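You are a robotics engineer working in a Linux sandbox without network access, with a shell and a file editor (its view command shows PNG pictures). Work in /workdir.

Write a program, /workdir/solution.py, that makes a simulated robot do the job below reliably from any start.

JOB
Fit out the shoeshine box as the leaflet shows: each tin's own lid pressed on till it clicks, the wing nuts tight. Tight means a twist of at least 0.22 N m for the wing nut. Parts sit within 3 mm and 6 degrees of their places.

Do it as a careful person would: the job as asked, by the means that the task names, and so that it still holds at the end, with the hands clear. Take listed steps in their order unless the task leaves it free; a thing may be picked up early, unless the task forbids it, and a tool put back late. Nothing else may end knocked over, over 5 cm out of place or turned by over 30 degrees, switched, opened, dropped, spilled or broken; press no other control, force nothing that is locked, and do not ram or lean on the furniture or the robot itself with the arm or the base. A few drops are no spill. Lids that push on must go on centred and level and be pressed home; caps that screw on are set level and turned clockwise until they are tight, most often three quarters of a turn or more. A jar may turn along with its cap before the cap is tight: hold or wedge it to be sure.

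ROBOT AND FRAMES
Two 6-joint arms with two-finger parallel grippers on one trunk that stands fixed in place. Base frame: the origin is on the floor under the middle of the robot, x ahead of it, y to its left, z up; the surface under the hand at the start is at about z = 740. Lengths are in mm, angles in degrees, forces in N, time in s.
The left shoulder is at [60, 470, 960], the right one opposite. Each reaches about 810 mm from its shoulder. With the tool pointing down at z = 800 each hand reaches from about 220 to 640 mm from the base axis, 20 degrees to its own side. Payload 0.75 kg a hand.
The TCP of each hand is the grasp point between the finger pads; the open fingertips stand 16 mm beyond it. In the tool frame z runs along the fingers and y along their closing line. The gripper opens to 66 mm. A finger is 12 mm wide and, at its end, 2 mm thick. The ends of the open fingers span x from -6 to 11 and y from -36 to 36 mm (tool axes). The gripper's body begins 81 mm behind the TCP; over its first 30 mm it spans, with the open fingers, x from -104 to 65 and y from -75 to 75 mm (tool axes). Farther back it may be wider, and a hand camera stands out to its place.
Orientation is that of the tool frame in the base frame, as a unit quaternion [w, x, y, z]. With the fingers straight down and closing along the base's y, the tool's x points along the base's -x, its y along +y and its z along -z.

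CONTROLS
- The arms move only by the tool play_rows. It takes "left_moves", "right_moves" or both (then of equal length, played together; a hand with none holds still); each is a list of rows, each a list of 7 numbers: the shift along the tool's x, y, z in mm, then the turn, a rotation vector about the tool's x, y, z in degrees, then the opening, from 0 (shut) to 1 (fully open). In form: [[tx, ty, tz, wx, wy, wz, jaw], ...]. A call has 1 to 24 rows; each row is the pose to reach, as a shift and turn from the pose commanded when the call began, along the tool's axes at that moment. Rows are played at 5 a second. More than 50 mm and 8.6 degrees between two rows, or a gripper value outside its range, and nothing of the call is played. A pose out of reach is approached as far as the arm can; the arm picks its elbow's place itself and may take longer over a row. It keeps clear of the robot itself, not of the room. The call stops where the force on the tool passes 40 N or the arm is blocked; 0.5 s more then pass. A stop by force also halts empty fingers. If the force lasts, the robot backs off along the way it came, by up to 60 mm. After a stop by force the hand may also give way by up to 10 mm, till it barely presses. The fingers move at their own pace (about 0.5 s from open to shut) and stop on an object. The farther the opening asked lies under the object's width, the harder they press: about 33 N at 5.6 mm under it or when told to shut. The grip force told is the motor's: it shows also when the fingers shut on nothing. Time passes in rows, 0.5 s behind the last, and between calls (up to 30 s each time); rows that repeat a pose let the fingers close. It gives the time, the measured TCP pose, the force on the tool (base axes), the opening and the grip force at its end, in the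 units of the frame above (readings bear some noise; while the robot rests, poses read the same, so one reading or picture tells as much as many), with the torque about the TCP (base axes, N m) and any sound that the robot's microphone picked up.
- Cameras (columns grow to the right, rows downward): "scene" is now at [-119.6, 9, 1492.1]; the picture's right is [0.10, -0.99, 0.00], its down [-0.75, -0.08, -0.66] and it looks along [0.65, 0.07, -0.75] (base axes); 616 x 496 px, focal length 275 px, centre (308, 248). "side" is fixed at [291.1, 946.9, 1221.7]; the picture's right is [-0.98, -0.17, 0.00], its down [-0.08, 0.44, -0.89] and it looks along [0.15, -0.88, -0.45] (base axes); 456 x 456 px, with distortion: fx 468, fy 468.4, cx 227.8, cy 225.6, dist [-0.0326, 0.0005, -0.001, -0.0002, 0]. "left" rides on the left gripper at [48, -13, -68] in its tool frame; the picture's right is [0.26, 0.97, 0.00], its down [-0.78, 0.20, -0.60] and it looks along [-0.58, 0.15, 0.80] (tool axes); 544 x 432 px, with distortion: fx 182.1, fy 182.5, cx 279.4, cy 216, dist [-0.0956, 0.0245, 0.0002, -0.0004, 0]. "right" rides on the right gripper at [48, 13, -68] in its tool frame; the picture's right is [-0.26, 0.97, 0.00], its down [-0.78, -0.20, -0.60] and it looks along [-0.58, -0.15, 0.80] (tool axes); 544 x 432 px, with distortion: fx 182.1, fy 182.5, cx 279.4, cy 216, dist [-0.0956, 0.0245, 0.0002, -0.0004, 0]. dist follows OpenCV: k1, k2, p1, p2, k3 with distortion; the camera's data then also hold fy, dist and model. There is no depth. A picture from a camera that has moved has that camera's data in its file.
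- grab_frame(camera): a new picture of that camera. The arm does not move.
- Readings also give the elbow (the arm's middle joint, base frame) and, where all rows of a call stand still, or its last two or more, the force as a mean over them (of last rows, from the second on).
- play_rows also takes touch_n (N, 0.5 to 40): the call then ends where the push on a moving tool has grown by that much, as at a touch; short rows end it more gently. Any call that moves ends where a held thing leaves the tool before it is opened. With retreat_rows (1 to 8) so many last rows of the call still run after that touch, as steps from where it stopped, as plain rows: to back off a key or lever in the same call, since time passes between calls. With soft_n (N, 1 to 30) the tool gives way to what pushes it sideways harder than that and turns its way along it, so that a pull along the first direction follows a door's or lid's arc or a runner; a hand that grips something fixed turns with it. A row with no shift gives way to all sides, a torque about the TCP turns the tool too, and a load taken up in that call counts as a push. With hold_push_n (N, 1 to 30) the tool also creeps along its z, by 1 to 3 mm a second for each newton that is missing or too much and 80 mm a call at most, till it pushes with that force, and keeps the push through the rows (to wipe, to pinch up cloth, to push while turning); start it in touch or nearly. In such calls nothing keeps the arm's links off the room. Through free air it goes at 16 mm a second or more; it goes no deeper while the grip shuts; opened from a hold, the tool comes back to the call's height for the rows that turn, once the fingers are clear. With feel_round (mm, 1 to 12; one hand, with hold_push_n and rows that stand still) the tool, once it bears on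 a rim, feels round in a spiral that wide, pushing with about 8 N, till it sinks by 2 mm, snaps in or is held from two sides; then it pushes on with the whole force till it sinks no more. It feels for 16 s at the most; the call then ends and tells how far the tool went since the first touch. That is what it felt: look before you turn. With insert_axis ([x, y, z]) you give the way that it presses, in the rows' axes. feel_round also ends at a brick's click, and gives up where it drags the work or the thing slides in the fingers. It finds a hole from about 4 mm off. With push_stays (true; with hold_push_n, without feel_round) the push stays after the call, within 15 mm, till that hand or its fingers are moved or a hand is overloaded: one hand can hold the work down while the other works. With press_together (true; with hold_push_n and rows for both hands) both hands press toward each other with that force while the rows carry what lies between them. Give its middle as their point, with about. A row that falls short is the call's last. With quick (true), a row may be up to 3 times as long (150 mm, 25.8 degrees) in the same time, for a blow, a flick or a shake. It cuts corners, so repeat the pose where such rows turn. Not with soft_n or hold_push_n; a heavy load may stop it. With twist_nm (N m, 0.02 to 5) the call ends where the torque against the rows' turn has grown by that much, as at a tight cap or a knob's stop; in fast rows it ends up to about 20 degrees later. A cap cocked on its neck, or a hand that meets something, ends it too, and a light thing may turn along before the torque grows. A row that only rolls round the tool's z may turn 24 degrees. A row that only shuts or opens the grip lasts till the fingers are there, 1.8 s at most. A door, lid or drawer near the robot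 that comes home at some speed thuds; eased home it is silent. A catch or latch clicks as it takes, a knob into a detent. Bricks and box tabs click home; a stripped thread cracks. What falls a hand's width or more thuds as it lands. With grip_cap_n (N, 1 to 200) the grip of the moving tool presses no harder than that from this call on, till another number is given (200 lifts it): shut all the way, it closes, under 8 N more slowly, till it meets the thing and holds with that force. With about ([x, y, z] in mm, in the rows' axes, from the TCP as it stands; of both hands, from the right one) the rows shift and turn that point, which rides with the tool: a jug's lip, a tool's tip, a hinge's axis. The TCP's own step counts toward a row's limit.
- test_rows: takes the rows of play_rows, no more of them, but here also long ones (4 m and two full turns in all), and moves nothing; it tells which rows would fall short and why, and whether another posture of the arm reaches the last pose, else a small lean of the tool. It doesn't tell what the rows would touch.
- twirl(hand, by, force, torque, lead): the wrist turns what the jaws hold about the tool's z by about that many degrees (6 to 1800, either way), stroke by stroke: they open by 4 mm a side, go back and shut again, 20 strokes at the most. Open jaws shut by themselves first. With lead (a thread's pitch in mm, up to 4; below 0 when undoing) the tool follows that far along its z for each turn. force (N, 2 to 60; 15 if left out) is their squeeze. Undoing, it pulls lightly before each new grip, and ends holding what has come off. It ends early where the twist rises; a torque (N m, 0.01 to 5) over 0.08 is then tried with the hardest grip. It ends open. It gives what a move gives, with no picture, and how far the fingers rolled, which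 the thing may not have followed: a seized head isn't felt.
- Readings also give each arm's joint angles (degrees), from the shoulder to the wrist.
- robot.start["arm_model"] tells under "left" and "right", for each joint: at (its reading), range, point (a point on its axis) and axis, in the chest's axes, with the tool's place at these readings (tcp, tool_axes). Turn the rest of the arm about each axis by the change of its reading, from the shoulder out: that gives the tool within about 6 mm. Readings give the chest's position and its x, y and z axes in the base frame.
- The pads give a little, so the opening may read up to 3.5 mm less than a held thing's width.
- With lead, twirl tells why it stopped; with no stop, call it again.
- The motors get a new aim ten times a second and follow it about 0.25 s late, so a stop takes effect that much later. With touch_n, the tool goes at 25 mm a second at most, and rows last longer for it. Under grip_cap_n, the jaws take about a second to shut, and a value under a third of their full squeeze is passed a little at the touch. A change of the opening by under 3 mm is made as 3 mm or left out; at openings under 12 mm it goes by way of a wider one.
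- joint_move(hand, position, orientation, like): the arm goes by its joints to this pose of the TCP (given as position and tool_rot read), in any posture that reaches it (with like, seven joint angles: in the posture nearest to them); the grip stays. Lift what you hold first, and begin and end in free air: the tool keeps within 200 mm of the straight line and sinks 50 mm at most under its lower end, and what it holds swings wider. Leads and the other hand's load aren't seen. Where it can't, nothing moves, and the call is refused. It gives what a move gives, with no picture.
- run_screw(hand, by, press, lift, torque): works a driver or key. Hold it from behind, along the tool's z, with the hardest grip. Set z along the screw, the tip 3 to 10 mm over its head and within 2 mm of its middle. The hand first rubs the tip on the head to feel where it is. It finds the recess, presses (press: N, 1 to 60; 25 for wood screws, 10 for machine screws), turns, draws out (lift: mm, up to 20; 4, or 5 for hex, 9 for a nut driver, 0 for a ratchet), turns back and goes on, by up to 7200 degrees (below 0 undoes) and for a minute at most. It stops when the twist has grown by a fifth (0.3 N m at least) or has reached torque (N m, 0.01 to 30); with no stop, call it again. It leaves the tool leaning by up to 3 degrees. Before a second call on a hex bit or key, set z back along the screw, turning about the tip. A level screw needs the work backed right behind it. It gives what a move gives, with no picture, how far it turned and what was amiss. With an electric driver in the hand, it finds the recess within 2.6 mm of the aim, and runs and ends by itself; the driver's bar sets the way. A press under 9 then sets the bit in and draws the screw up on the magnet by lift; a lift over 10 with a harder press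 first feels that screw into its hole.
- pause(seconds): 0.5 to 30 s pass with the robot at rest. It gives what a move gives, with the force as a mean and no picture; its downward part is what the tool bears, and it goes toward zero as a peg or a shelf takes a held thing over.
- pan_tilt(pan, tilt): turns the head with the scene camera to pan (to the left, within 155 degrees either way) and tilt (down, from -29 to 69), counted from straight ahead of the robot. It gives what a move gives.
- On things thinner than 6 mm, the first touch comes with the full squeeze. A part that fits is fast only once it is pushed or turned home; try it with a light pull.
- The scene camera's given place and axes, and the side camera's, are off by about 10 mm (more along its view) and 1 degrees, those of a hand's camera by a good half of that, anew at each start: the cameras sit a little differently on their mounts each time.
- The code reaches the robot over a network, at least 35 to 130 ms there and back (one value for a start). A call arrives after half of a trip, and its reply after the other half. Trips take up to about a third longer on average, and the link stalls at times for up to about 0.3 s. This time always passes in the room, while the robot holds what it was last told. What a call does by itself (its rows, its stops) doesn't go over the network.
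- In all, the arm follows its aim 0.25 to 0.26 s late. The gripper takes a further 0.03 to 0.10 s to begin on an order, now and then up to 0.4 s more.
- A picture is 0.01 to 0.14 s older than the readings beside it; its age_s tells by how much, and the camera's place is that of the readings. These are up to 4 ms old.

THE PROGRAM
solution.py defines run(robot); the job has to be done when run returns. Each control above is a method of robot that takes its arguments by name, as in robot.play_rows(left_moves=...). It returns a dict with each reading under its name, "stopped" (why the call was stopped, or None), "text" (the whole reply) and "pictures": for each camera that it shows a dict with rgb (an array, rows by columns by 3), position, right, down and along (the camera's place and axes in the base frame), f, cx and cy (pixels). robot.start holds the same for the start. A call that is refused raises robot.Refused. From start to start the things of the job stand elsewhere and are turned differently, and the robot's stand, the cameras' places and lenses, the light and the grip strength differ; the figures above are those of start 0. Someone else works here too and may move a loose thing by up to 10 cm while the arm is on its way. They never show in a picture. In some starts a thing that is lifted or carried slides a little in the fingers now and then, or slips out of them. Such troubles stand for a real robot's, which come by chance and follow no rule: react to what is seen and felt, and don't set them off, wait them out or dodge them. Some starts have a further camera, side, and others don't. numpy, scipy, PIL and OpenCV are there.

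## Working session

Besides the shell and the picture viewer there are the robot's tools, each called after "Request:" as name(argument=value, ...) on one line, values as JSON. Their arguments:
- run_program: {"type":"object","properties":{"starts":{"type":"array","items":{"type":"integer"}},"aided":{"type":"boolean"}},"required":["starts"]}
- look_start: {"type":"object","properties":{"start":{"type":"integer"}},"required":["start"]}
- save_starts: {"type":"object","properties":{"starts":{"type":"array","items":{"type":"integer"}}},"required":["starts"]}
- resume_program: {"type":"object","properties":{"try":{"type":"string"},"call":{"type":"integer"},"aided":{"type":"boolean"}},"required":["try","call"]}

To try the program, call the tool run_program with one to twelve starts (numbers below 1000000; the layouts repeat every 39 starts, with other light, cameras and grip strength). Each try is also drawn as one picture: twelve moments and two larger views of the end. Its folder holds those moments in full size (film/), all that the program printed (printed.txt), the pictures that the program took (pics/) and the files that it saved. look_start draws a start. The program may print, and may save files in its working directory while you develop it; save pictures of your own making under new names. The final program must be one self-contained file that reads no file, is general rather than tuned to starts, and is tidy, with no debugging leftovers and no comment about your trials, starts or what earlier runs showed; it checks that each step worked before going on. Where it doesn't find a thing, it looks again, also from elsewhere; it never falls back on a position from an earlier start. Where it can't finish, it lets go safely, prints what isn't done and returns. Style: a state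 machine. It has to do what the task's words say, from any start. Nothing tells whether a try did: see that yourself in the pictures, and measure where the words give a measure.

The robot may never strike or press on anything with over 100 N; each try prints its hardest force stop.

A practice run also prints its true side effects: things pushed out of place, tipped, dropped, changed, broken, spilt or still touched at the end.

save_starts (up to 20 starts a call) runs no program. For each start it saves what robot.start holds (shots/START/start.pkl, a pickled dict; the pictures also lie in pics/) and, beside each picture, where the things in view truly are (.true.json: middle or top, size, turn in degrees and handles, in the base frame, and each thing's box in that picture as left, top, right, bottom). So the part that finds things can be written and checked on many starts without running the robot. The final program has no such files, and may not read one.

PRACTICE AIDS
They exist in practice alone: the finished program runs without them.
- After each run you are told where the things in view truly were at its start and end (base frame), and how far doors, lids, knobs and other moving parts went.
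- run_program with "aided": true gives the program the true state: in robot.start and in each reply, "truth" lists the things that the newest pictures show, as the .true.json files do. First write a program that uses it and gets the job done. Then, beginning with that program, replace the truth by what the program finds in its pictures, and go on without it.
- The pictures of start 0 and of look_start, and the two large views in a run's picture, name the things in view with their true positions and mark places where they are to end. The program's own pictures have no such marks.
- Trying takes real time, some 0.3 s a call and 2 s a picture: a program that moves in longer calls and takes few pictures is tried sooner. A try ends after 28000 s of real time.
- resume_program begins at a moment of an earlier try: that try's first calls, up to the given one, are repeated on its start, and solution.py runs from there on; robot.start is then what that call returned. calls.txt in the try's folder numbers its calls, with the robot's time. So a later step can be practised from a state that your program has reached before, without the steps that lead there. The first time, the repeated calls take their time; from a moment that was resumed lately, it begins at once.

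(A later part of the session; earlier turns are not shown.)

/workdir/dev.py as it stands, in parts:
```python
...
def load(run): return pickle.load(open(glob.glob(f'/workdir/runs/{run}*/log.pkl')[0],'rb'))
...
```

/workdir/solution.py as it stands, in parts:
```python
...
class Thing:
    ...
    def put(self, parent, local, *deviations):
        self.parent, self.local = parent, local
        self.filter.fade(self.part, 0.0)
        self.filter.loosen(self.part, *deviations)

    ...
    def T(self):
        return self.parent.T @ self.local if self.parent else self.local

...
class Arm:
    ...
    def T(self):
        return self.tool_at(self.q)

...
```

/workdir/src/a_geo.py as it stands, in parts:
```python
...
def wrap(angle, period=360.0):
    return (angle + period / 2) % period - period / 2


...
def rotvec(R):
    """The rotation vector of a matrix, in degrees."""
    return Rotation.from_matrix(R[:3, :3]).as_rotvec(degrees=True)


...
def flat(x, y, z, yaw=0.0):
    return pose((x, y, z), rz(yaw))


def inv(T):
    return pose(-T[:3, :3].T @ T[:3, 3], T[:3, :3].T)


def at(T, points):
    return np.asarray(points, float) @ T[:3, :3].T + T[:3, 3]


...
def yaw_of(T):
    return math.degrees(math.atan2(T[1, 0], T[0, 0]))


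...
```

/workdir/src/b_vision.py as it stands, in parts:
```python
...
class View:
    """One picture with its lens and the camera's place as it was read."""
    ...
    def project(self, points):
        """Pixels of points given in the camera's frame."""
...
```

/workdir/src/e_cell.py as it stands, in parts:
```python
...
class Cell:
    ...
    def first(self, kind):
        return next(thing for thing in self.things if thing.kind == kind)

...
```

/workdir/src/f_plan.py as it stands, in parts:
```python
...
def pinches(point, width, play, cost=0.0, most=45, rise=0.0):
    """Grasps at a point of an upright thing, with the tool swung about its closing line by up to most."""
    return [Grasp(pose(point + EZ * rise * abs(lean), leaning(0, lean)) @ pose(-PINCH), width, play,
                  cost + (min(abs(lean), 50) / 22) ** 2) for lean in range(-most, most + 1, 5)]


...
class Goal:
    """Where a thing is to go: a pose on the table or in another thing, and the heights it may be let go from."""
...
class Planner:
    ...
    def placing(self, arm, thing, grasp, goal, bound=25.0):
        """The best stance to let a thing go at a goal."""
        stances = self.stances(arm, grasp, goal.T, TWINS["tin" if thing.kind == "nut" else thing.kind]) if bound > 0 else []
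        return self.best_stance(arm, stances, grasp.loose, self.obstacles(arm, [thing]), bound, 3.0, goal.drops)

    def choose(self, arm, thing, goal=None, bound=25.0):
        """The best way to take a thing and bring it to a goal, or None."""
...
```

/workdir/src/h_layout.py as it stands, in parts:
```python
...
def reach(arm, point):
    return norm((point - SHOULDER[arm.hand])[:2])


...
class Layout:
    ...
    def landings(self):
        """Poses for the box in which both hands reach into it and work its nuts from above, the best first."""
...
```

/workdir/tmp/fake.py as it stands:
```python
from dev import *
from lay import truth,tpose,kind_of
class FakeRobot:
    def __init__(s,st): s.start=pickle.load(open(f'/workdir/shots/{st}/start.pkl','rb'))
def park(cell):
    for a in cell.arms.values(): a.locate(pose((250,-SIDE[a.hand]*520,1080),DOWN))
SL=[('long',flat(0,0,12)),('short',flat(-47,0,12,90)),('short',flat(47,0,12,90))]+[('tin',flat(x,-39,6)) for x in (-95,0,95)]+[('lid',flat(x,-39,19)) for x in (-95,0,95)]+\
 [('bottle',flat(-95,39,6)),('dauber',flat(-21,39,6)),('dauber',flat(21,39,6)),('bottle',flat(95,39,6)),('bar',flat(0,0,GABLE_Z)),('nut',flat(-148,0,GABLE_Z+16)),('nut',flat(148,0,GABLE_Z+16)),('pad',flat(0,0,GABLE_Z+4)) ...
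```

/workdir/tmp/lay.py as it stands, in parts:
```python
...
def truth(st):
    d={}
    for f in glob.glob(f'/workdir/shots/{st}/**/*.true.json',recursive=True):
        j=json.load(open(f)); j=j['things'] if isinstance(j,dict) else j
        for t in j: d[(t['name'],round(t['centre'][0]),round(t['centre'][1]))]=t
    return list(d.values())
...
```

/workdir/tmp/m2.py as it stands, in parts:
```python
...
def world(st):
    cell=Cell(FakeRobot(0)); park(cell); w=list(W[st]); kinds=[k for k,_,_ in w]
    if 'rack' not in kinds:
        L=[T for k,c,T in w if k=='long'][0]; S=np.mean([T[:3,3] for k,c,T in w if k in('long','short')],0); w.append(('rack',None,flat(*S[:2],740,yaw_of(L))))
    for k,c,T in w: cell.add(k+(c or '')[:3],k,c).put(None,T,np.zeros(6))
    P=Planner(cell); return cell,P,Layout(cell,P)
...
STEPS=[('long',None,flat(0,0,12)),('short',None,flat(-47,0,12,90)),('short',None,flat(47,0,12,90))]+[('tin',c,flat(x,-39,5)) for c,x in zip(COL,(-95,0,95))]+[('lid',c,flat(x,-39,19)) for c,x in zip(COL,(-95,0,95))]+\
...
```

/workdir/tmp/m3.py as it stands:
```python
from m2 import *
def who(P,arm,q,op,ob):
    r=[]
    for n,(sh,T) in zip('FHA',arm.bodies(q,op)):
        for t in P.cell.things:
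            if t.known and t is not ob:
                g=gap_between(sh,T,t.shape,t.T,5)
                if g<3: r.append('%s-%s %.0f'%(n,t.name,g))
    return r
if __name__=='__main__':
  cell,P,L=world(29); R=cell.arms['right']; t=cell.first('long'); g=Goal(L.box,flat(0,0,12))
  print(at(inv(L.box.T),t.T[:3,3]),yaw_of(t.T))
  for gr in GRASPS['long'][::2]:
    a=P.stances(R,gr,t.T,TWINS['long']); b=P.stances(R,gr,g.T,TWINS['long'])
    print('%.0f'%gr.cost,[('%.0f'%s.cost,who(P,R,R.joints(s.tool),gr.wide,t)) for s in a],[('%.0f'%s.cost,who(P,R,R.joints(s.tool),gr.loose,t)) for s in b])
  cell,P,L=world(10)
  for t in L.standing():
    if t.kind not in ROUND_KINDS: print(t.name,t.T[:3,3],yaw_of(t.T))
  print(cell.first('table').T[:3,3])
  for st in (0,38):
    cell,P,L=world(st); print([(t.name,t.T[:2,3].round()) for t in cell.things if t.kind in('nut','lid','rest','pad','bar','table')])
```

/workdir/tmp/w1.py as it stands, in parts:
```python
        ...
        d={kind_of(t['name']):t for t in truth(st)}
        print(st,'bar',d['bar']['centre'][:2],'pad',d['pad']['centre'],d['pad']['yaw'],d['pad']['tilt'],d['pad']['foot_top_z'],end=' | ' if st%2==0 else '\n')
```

```bash
cd /workdir && cat > tmp/m4.py <<'E'
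from m3 import *
def prep(st):
    cell,P,L=world(st); l=L.landings()[0]; box=L.box; box.local=l.T
    for k,c,slot in STEPS[:-3]:
        ts=[t for t in cell.things if t.kind==k and t.colour==c and not t.seated]
        ts[0].put(box,slot,np.zeros(6)); ts[0].seated=True
    return cell,P,L
if __name__=='__main__':
  for st in (0,1,4,10,24,34):
    cell,P,L=prep(st); print(st,L.box.T[:2,3],yaw_of(L.box.T))
    for t in cell.things:
        if t.kind=='nut':
            print('  nut',t.T[:3,3],yaw_of(t.T),[round(reach(a,t.T[:3,3])) for a in L.arms],[(p and round(p.cost,1)) for p in (P.choose(a,t) for a in L.arms)])
    for x in (-148,148):
        g=Goal(L.box,flat(x,0,137.7),(0,),pinches((0,0,4),16.5,14,most=0))
        print('  goal',[round(reach(a,g.T[:3,3])) for a in L.arms],[(p and round(p.cost,1)) for p in (P.placing(a,t,g.grasps[0],g) for a in L.arms for t in [cell.first('nut')])])
  for st in (1,2,3,10,12,16,24,25,26,28,30,32,33,36):
    cell,P,L=prep(st); t=cell.first('pad'); r=[x for x in cell.things if x.kind=='rest']
    print(st,'pad',t.T[:3,3],rotvec(flat(0,0,0,-yaw_of(t.T))@t.T),round(yaw_of(t.T)),[round(reach(a,t.T[:3,3])) for a in L.arms],[(p and round(p.cost,1)) for p in (P.choose(a,t) for a in L.arms)],r and (at(inv(r[0].T),t.T[:3,3]),round(wrap(yaw_of(r[0].T)-yaw_of(t.T),180))))
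E
./py tmp/m4.py
```

```text
0 [450. -20.] -85.0
  nut [ 288.32 -351.72  740.  ] 96.98141412805151 [853, 257] [None, np.float64(0.4)]
  nut [ 404.63 -278.08  740.  ] 44.82899076681725 [824, 394] [None, None]
  goal [509, 706] [0.9, None]
  goal [754, 504] [None, 0.9]
1 [420.  30.] -90.0
  nut [ 312.18 -428.16  740.  ] 16.92211382394051 [933, 256] [None, np.float64(0.2)]
  nut [ 632.1 -359.1  740. ] -25.166885349928133 [1007, 583] [None, None]
  goal [464, 741] [0.9, None]
  goal [689, 503] [None, 0.9]
4 [420.  50.] -90.0
  nut [350.79 -38.47 740.  ] 70.848514748189 [586, 520] [None, None]
  nut [ 393.58 -305.07  740.  ] 89.89763111184539 [844, 372] [None, np.float64(0.0)]
  goal [451, 759] [0.9, None]
  goal [672, 518] [None, 0.9]
10 [420.  80.] -85.0
  nut [ 341.43 -262.17  740.  ] 52.61199971098903 [784, 350] [None, 0.0]
  nut [ 379.69 -203.57  740.  ] -57.22142371950671 [746, 416] [None, 0.0]
  goal [423, 779] [0.9, None]
  goal [654, 549] [None, 1.7]
24 [420.  10.] 95.0
  nut [ 474.2  -504.74  740.  ] -38.17273059092409 [1059, 416] [None, np.float64(0.0)]
  nut [ 640.67 -340.96  740.  ] -12.683403857160277 [997, 595] [None, None]
  goal [713, 500] [None, 0.9]
  goal [467, 717] [0.9, None]
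34 [440.  30.] -90.0
  nut [ 289.69 -307.96  740.  ] 132.7059966578722 [811, 281] [None, np.float64(0.4)]
  nut [ 583.72 -331.53  740.  ] 4.662333448738222 [957, 542] [None, None]
  goal [479, 751] [0.9, None]
  goal [700, 518] [None, 0.9]
1 pad [ 461.26 -392.58  742.72] [-5.54  0.91  0.04] -1 [951, 409] [None, None] (array([-41.76,  -1.  ,   2.72]), -2)
2 pad [ 465.28 -399.99  746.42] [ 3.06  0.69 -0.02] 0 [960, 411] [None, None] (array([-44.94,   0.72,   6.42]), 0)
3 pad [ 373.73 -404.1   740.24] [ 1.94 -6.7   0.11] -56 [929, 321] [None, None] (array([-147.98,  -18.04,    0.24]), 67)
10 pad [ 435.99 -373.68  744.14] [ 2.66  0.83 -0.02] -39 [924, 388] [None, None] (array([-87.65, -17.94,   4.14]), 36)
12 pad [ 453.02 -401.88  747.09] [ 3.72 -0.46  0.02] -1 [956, 399] [None, None] (array([-45.73,   1.33,   7.09]), 0)
16 pad [ 698.4  -410.75  742.45] [-2.44  0.99  0.02] -71 [1088, 641] [None, None] (array([263.37, -58.64,   2.46]), 71)
24 pad [ 493.71 -384.37  745.36] [ 0.24  1.07 -0.  ] 2 [958, 442] [None, None] (array([-92.12,   4.09,   5.36]), -3)
25 pad [ 449.38 -380.6   745.95] [ 1.45  0.42 -0.01] 2 [935, 400] [None, None] (array([-44.93,   2.01,   5.95]), -2)
26 pad [ 462.45 -389.53  746.22] [ 1.45 -6.38  0.08] 11 [949, 410] [None, None] (array([-42.79,   0.68,   6.22]), -7)
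28 pad [ 391.69 -347.95  747.07] [ 3.13  0.13 -0.  ] -1 [883, 353] [None, None] (array([-44.55,   1.15,   7.07]), 0)
30 pad [ 346.52 -439.44  746.05] [ 1.93  0.01 -0.  ] 1 [954, 288] [None, None] (array([-44.84,  -0.45,   6.05]), 0)
32 pad [ 611.26 -481.25  734.25] [25.09 -0.85  0.19] -9 [1099, 551] [None, None] (array([121.9 , -79.89,  -5.75]), 9)
33 pad [ 722.76 -363.21  739.39] [-2.36 -0.26 -0.01] -68 [1065, 671] [None, None] (array([230.65,  37.47,  -0.62]), 68)
36 pad [ 398.65 -402.17  743.32] [ 2.82 -4.01  0.1 ] 3 [936, 345] [None, None] (array([-44.24,  -1.07,   3.32]), -2)
```

```bash
cd /workdir && cat > tmp/c1.py <<'E'
from fake import *
import glob
ims=[]
for st in range(39):
    s=pickle.load(open(f'shots/{st}/start.pkl','rb')); v=View(s['pictures']['scene'])
    t=[t for t in truth(st) if 'pad' in t['name']][0]
    u=v.project(at(inv(v.read),np.array(t['centre'],float)[None]))[0].astype(int)
    im=np.pad(s['pictures']['scene']['rgb'],((60,60),(60,60),(0,0)))[u[1]+60-45:u[1]+60+45,u[0]+60-45:u[0]+60+45]
    im=cv2.resize(im,None,fx=2.2,fy=2.2,interpolation=cv2.INTER_CUBIC)
    cv2.putText(im,'%d t%.0f z%.0f'%(st,t['tilt'],t['foot_top_z'][0]),(2,14),0,0.5,(255,255,0),1)
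    ims.append(im)
ims.append(ims[0]*0)
cv2.imwrite('tmp/a.png',np.vstack([np.hstack(ims[i:i+8]) for i in range(0,40,8)])[...,::-1])
E
./py tmp/c1.py
```

```text
(no output)
```

View /workdir/tmp/a.png

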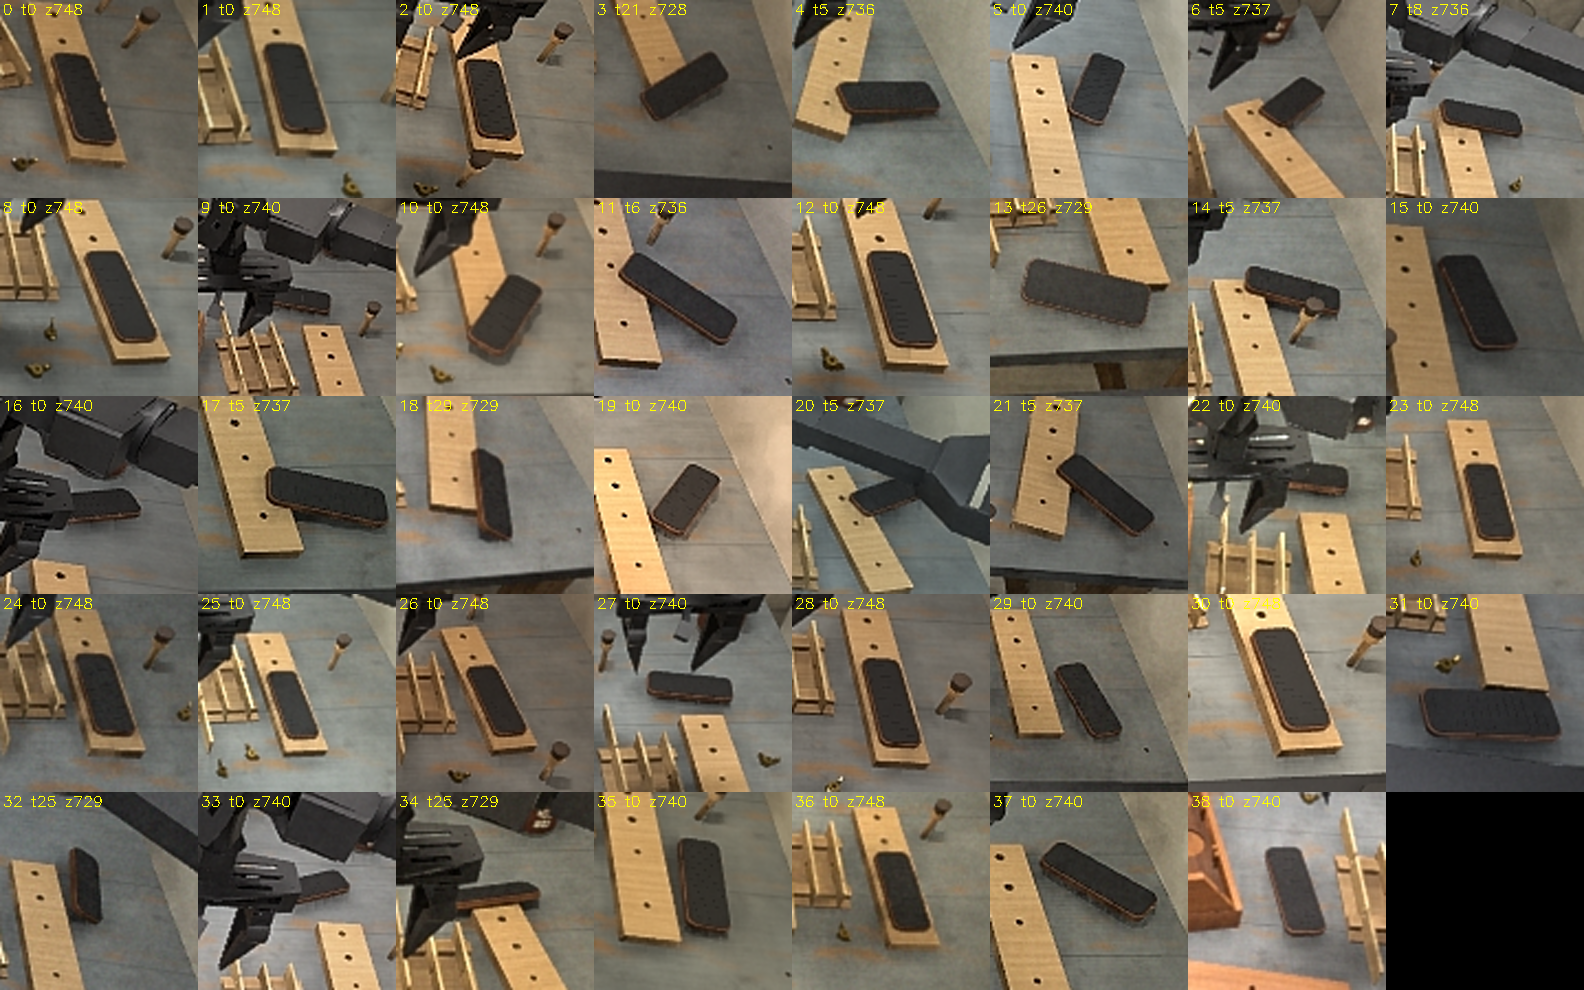

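```bash
cd /workdir && cat exp/e8.py; echo ------; cat exp/e11.py; echo ------; cat exp/e12.py; echo -----; cat exp/e13.py; echo -----; cat exp/e14.py; sed -n 180,309p src/b_vision.py; cat tmp/t6.py | head -12
```

```text
def press(cell,a,box,spot,push):
    best=None
    for lean in range(-30,31,5):
        for hd in range(0,360,10):
            tip=vec(7.4 if lean<0 else -2.5 if lean>0 else 2.4,0,16)
            R=leaning(hd,lean); tips=[vec(7.4,0,16),vec(-2.5,0,16)]
            tip=min(tips,key=lambda p:(R@p)[2]) if lean else vec(2.4,0,16)
            tool=box.T@pose(spot,R)@pose(-tip); q=a.joints(tool)
            if q is None: continue
            c=strain(q)+(lean/15)**2
            if best and c>best[0]: continue
            g=cell.P.clearance(a,q,0,[(box.shape,box.T,0)]+[(t.shape,t.T,0) for t in cell.things if t.kind in('long','short')],6)
            c+=8*(1-g/6)**2
            if not best or c<best[0]: best=(c,tool,lean,hd,g)
    say('press',best[2:]); rel_=inv(box.T)@best[1]
    cell.P.travel(a,raised(box.T@rel_,45),0); cell.look(a,box)
    a.go(raised(box.T@rel_,10),6)
    for k in range(2):
        o=a.follow([a.q]*10,hold_push_n=push,insert_axis=(-a.T[2,:3]).tolist())
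        say('  pressed',unstep(inv(box.T@rel_)@a.T),(a.T-box.T@rel_)[:3,3],a.force,tr(cell.robot,'lid'),o.keys() if k==0 else '')
    a.go(raised(a.T,50),10); a.grip(40)
def main(robot):
    cell,T=restore(robot,'016_start36',141); P=cell.P; L=cell.arms['left']; box=T['box'][0]
    P.travel(L,raised(L.T,60))
    for tin,slot in zip(T['tin'],(flat(0,-39,19),flat(-95,-39,19))):
        th=[t for t in T['lid'] if t.name.split()[0] in tin.name][0]
        plan=P.choose(L,th,box.T@slot,drops=range(7,19)); seat=slot@plan.place.twin; d=plan.place.drop; say(th.name,d)
        pick(cell,plan,th); a=L
        tool=lambda h: raised(box.T@seat@inv(th.local),h)
        P.travel(a,tool(45)); r=cell.look(a,box,tin,th); say(' hover',[fs(f) for f in r],rel(th,box,seat),rel(tin,box,slot))
        a.go(tool(22),6); r=cell.look(a,box,tin,th); say(' hover',[fs(f) for f in r],rel(th,box,seat),rel(tin,box,slot))
        a.go(tool(14),3); r=cell.look(a,box,th); say(' hover',[fs(f) for f in r],rel(th,box,seat),a.force)
        keep((cell,T,th,seat,plan))
        a.go(tool(d),2); r=cell.look(a,box,th); say(' down',[fs(f) for f in r],rel(th,box,seat),a.force,tr(robot,th.name))
        release(cell,a,th,box,plan.grasp,seat)
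        press(cell,a,box,at(slot,(0,0,10)),25)
        cell.filter.loosen(th.part,1,1,4,2,2,0); r=cell.look(a,box,th); say(' after',[fs(f) for f in r],rel(th,box,seat),tr(robot,th.name))
        keep((cell,T),'placed')
------
def main(robot):
    cell,T=restore(robot,'019_start36',329); P=cell.P; L=cell.arms['left']; R=a=cell.arms['right']; box=T['box'][0]; bar=T['bar'][0]
    th=cell.add('nut1','nut'); th.put(None,flat(322,-303,740,-168),1,1,FLAT,FLAT,FLAT,3)
    g=Grasp((0,0,4),0,16.5,14); g.tool=pose((0,0,4+14),DOWN); GRASPS['nut']=[g]
    slot=flat(148,0,GABLE_Z+16)
    plan=P.choose(a,th,box.T@slot); pick(cell,plan,th)
    best=min(range(0,360,5),key=lambda y:abs(a.joints(box.T@slot@flat(0,0,0,y)@inv(th.local))[5]+150) if a.joints(box.T@slot@flat(0,0,0,y)@inv(th.local)) is not None else 999)
    seat=slot@flat(0,0,0,best)
    tool=lambda h: raised(box.T@seat@inv(th.local),h)
    P.travel(a,tool(45)); r=cell.look(a,box,bar,th); say(' hover',[fs(f) for f in r],rel(th,box,seat),a.q)
    a.go(tool(25),6); r=cell.look(a,box,bar,th); say(' hover',[fs(f) for f in r],rel(th,box,seat))
    say(chase(a,lambda:tool(15))); r=cell.look(a,box,bar,th); say(' hover',[fs(f) for f in r],rel(th,box,seat),a.force,tr(robot,'nut'))
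    keep((cell,T,th,seat,plan))
    o=a.follow([a.q]*12,hold_push_n=3); cell.picture(a); say(' down',rel(th,box,seat),a.force,tr(robot,'nut'))
    for k in range(5):
        o=robot.play_rows(right_moves=[[0,0,0,0,0,12*(i+1),0] for i in range(5)],hold_push_n=3,twist_nm=0.3); a.arrived(o); cell.picture(a)
        say(' turn',rel(th,box,seat),a.q[5],a.force,o['right_wrist_torque'],a.width,tr(robot,'nut'))
        if o['stopped']: break
    keep((cell,T,th,seat,plan),'turned')
------
def main(robot):
    cell,T,th,seat,plan=restore(robot,'020_start36',357); P=cell.P; L=cell.arms['left']; R=a=cell.arms['right']; box=T['box'][0]; bar=T['bar'][0]
    def roll(deg,per,jaw,free,**k):
        n=math.ceil(abs(deg)/per)
        return a.follow([a.q+vec(0,0,0,0,0,deg*(j+1)/n) for j in range(n)],jaw,free,**k)
    th.hand_to(box,1,1,1,1,1,2); a.go(raised(a.T,5),5,48)
    th.put(box,flat(148,0,th.local[2,3],yaw_of(th.local)),.1,.1,1,.1,.1,3)
    for k in range(16):
        roll(-180 if k else -270,20,50,True); th.local=th.local@flat(0,0,0,180 if k else 0)
        cell.filter.loosen(box.part,.5,.5,0,0,0,.2); cell.filter.loosen(th.part,0,0,.2,0,0,10); r=cell.look(a,box,bar,th)
        goal=lambda: th.T@pose((0,0,6+16),rz(-90)@DOWN)
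        e=rotvec(inv(goal())@a.T)[2]
        c=chase(a,goal,0.8,3)
        say([fs(f) for f in r],th.local[2,3]-137.7,e,c,tr(robot,'nut')[0])
        a.grip(0,grip_cap_n=7)
        if not 32<a.width<38: say('width',a.width); return
        q0=a.q[5]; o=roll(180,10,0,False,twist_nm=0.1); th.local=th.local@flat(0,0,-(a.q[5]-q0)/360,q0-a.q[5])
        say(' turn',a.q[5],a.force,o['right_wrist_torque'],a.width,o['right_grip_force'],robot.clock)
        if o['stopped']: break
        a.grip(50)
    keep((cell,T,th,seat,plan),'turned')
    cell.picture(a); say(tr(robot,'nut'))
    a.grip(0,grip_cap_n=200)
    for k in range(16):
        o=roll(2,2,0,False); cell.picture(a); say(' step',a.q[5],a.slack[5],o['right_wrist_torque'],a.width,tr(robot,'nut')[0],tr(robot,'box'))
        if abs(o['right_wrist_torque'][2])>0.5: break
    a.grip(50); cell.picture(a); a.go(raised(a.T,40),10)
    keep((cell,T,th,seat,plan),'tight')
-----
def main(robot):
    cell,T,th,seat,plan=restore(robot,'023_start36',478); P=cell.P; L=cell.arms['left']; R=a=cell.arms['right']; box=T['box'][0]; bar=T['bar'][0]
    def roll(deg,per,jaw,free,**k):
        n=math.ceil(abs(deg)/per)
        return a.follow([a.q+vec(0,0,0,0,0,deg*(j+1)/n) for j in range(n)],jaw,free,**k)
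    th.put(box,flat(148,0,138,-51+80),.1,.1,.5,.1,.1,10); cell.filter.loosen(box.part,2,2,0,0,0,1)
    r=cell.look(a,box,bar,th)
    goal=lambda: th.T@pose((0,0,6+16),rz(-90)@DOWN)
    if abs(rotvec(inv(goal())@a.T)[2])>90: th.local=th.local@flat(0,0,0,180)
    a.go(raised(goal(),15),10,50); r=cell.look(a,box,bar,th); chase(a,goal,0.8,3); r=cell.look(a,box,bar,th);chase(a,goal,0.8,3)
    a.grip(0,grip_cap_n=200); say(a.width)
    for k in range(22):
        o=robot.play_rows(right_moves=[[0,0,0,0,0,2,0]]); a.arrived(o); cell.picture(a); say(' step %.1f'%a.q[5],o['right_wrist_torque'],a.width,o['right_grip_force'],tr(robot,'nut')[0],tr(robot,'box'))
        if abs(o['right_wrist_torque'][2])>0.45: break
    a.grip(50); cell.picture(a); say(tr(robot,'nut')); a.go(raised(a.T,40),10)
    keep((cell,T),'tight')
    th=T['pad'][0]; slot=flat(0,0,GABLE_Z+4); th.put(None,flat(395,-400,748,0),2,2,1,.1,.1,1)
    plan=P.choose(a,th,box.T@slot); seat=slot@plan.place.twin
    pick(cell,plan,th); cell.filter.loosen(box.part,2,2,0,0,0,1)
    tool=lambda h: raised(box.T@seat@inv(th.local),h)
    P.travel(a,tool(45)); r=cell.look(a,box,bar,th); say(' hover',[fs(f) for f in r],rel(th,box,seat))
    a.go(tool(24),6); r=cell.look(a,box,bar,th); say(' hover',[fs(f) for f in r],rel(th,box,seat))
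    say(chase(a,lambda:tool(16))); r=cell.look(a,box,bar,th); say(' hover',[fs(f) for f in r],rel(th,box,seat),a.force,tr(robot,th.name))
    keep((cell,T,th,seat,plan))
    for k in range(2):
        o=feel(a,6,3); cell.filter.loosen(th.part,.3,.3,.5,.5,3,.5)
        r=cell.look(a,box,bar,th); say(' felt',[fs(f) for f in r],rel(th,box,seat),a.force,tr(robot,th.name),robot.clock)
        if rel(th,box,seat)[2]<3: break
    release(cell,a,th,box,plan.grasp,seat)
    keep((cell,T),'placed')
-----
def main(robot):
    cell,T=restore(robot,'024_start36',536); P=cell.P; R=a=cell.arms['right']; box=T['box'][0]; bar=T['bar'][0]; th=cell.things[-1]
    th.put(box,flat(148,0,138,-76+80),.1,.1,.5,.1,.1,10); cell.filter.loosen(box.part,1,1,0,0,0,.5)
    r=cell.look(a,box,bar,th)
    goal=lambda: th.T@pose((0,0,6+16),rz(-20)@DOWN)@pose((-1,0,0))
    if a.joints(goal()) is None or a.joints(goal())[5]>20: th.local=th.local@flat(0,0,0,180)
    P.travel(a,raised(goal(),25),26); r=cell.look(a,box,bar,th); a.go(raised(goal(),8),5); chase(a,goal,0.8,3); r=cell.look(a,box,bar,th);chase(a,goal,0.8,3)
    a.grip(18); say(a.width)
    for k in range(30):
        o=robot.play_rows(right_moves=[[0,0,0,0,0,3,18/66]]); a.arrived(o); cell.picture(a); say(' step %.1f'%a.q[5],o['right_wrist_torque'][2],a.width,o['right_grip_force'],tr(robot,'nut')[0][1],tr(robot,'box')[0])
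        if abs(o['right_wrist_torque'][2])>1.1 or 'heard' in o: break
    a.grip(50); cell.picture(a); say(tr(robot,'nut')); a.go(raised(a.T,40),10)


def gap_between(a, A, b, B, enough):
    """The clearance between shape a at pose A and shape b at pose B, up to enough."""
    if norm(at(A, a.middle) - at(B, b.middle)) > a.radius + b.radius + enough:
        return enough
    T = inv(B) @ A
    return min(b.distance(at(T, a.probes), enough), a.distance(at(inv(T), b.probes), enough))


def seen_pieces(view, shape, T, screens=()):
    """The pieces of a shape at pose T (camera's frame) that no screen (shape, pose, margin) hides."""
    rows, shown = shape.pieces(inv(T)[:3, 3])
    points = at(T, rows[:, :3])
    shown &= (points[:, 2] > 12) & view.inside(view.project(points), 3)
    for screen, place, margin in screens:
        index = np.flatnonzero(shown)
        if len(index):
            back = inv(place)
            shown[index] = ~screen.hides(back[:3, 3], at(back, points[index]), margin)
    return rows[shown], np.flatnonzero(shown)


class Edges:
    """The picture's edges found across the pieces of a shape, and how the pieces move with its pose."""

    def __init__(self, view, rows, T, reach):
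        middle, half = at(T, rows[:, :3]), rows[:, 3:6] @ T[:3, :3].T
        self.pixels = view.project(middle)
        along = (view.project(middle + half) - view.project(middle - half)) / 2
        length = np.maximum(np.linalg.norm(along, axis=1), 1e-6)
        self.normals = along[:, ::-1] * vec(1, -1) / length[:, None]
        self.weights = rows[:, 6] * np.minimum(length / 2.0, 1.0)
        self.slopes = np.column_stack([((view.project(middle + 0.01 * axis) - self.pixels) * self.normals).sum(1) / 0.01
                                       for axis in T[:3, :3].T])
        self.jacobian = np.hstack([self.slopes, np.cross(rows[:, :3], self.slopes) * math.pi / 180])
        offsets = np.arange(-reach - 1.5, reach + 1.6, 0.5)
        spots = self.pixels[:, None] + along[:, None] * np.linspace(-1, 1, 4)[:, None]
        profile = view.sample(view.tone, spots[:, :, None] + self.normals[:, None, None] * offsets[:, None]).mean(1)
        strength = np.linalg.norm(profile[:, 2:] - profile[:, :-2], axis=2)
        before, here, after = strength[:, :-2], strength[:, 1:-1], strength[:, 2:]
        peak = np.where((here > before) & (here >= after), here, 0)
        best = np.argsort(-peak, axis=1)[:, :int(np.clip(reach, 3, 9))]
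        fine = 0.25 * (after - before) / np.maximum(2 * here - before - after, 1e-6)
        self.offsets = np.take_along_axis(offsets[2:-2] + fine, best, 1)
        self.contrast = np.take_along_axis(peak / (profile[:, 2:-2].mean(2) + 0.1), best, 1)
        self.strength = self.contrast ** 2 / (self.contrast ** 2 + FAINT_EDGE ** 2)

    def support(self, moves, blur):
        """How well the pieces lie on edges after each of these small motions."""
        grid = np.arange(-60, 60.01, 0.5)
        table = (self.strength[:, :, None] * np.exp(-0.5 * ((grid - self.offsets[:, :, None]) / blur) ** 2)).max(1)
        index = np.clip(np.rint(moves @ self.jacobian.T * 2).astype(np.int32) + 120, 0, 240)
        return table.astype(np.float32)[np.arange(len(table)), index] @ self.weights

    def nearest(self, move, blur):
        """For each piece the offset of the edge it belongs to, and the trust in that."""
        like = self.strength * np.exp(-0.5 * ((self.offsets - (self.jacobian @ move)[:, None]) / blur) ** 2)
        total = like.sum(1) + 1e-9
        return (like * self.offsets).sum(1) / total, np.minimum(like.max(1) * 1.0, 1.0)


FAINT_EDGE = 0.035
EDGE_NOISE = 0.7
RANDOM = np.random.default_rng(0)


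class Fit:
    """A shape's pose in a camera's frame, what the picture tells about it, and the share of edges found."""

    def __init__(self, T, information, gradient, score, amount):
        self.T, self.information, self.gradient, self.score, self.amount = T, information, gradient, score, amount


def search_moves(edges, spread, start, reach):
    """Draw motions from the prior and narrow down on the few that lay the pieces on edges best."""
    root = np.linalg.cholesky(spread)
    values, axes = np.linalg.eigh((edges.jacobian @ root).T @ (edges.jacobian @ root) / len(edges.weights))
    visible = np.sqrt(np.maximum(values, 1e-9))
    draws = RANDOM.normal(size=(4000, 6)) * np.minimum(1.2, visible)
    blur = max(1.0, reach / 6)
    while True:
        merit = edges.support(start + draws @ (root @ axes).T, blur) / edges.weights.sum()
        merit = merit - 0.004 * (draws ** 2).sum(1)
        kept = draws[np.argsort(-merit)[:60]]
        if blur <= 0.9:
            break
        jitter = np.minimum(0.5 * blur / visible, 0.4 * np.minimum(1, visible))
        draws = np.vstack([kept, np.repeat(kept, 25, 0) + RANDOM.normal(size=(1500, 6)) * jitter])
        blur *= 0.7
    return start + root @ axes @ kept[0]


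def settle_shape(view, shape, T, T0, prior, screens):
    """Draw a shape from T onto the nearest edges."""
    for blurs in ((2.0, 1.5, 1.2), (1.2, 1.0, 0.8), (0.8, 0.7, 0.7)):
        rows = seen_pieces(view, shape, T, screens)[0]
        if len(rows) < 6:
            return None
        edges, move, off = Edges(view, rows, T, 5), np.zeros(6), unstep(inv(T0) @ T)
        for blur in blurs:
            offset, trust = edges.nearest(move, blur)
            weighted = edges.jacobian * (trust * edges.weights / EDGE_NOISE ** 2)[:, None]
            information, gradient = weighted.T @ edges.jacobian, weighted.T @ offset
            move = np.linalg.solve(information + prior, gradient - prior @ off)
        T = T @ step(move)
    amount = float(edges.weights.sum()) + 1e-6
    return Fit(T, information, gradient - information @ move, float(trust @ edges.weights) / amount, amount)


def fit_shape(view, shape, T0, spread, screens=(), good=0.7):
    """Lay a shape on the picture's edges, from the pose T0 with the covariance spread (shape's frame)."""
    T, prior, best = T0, np.linalg.inv(spread), None
    for _ in range(3):
        rows = seen_pieces(view, shape, T, screens)[0]
        if len(rows) < 6:
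            break
        rows = rows[np.sort(RANDOM.permutation(len(rows))[:300])]
        slopes = Edges(view, rows, T, 1).jacobian
        typical = np.percentile(np.sqrt(((slopes @ spread) * slopes).sum(1)), 80)
        if typical > 1.0:
            reach = min(45, math.ceil(3 * typical) + 2)
            T = T @ step(search_moves(Edges(view, rows, T, reach), spread, -unstep(inv(T0) @ T), reach))
        fit = settle_shape(view, shape, T, T0, prior, screens)
        if fit and (best is None or fit.score > best.score):
            best = fit
        if not fit or best.score > good or typical < 4.0:
            break
        T = fit.T
    return best
from rep import *
ORDER=[('leaflet',None),('box',None),('bar',None),('pad',None),('rest',None),('rack',None),('long',None),('short',None),('short',None),('bottle','blue'),('bottle','red')]+[(k,c) for c in ('black','brown','neutral') for k in ('tin','lid')]+[('dauber',None)]*2+[('nut',None)]*2
def errs(run,k,c,T):
    ts=[t for t in truth(lay_of(run)) if kind_of(t['name'])==k and (c is None or c in t['name'])]
    if k=='box' and abs(wrap(ts[0]['yaw']-yaw_of(T)))>5: return 999
    return min(norm(at(T,(SHAPES[k].middle))[:2]-t['centre'][:2]) for t in ts) if ts else -1
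def survey(run,only=False):
    V=[]
    for cell,v in walk(run):
        if not V:
            F=Finder(cell); th=[cell.add(k+(c or '')[:3],k,c) for k,c in ORDER]; F.find_landmarks(v)
        elif only: break
```

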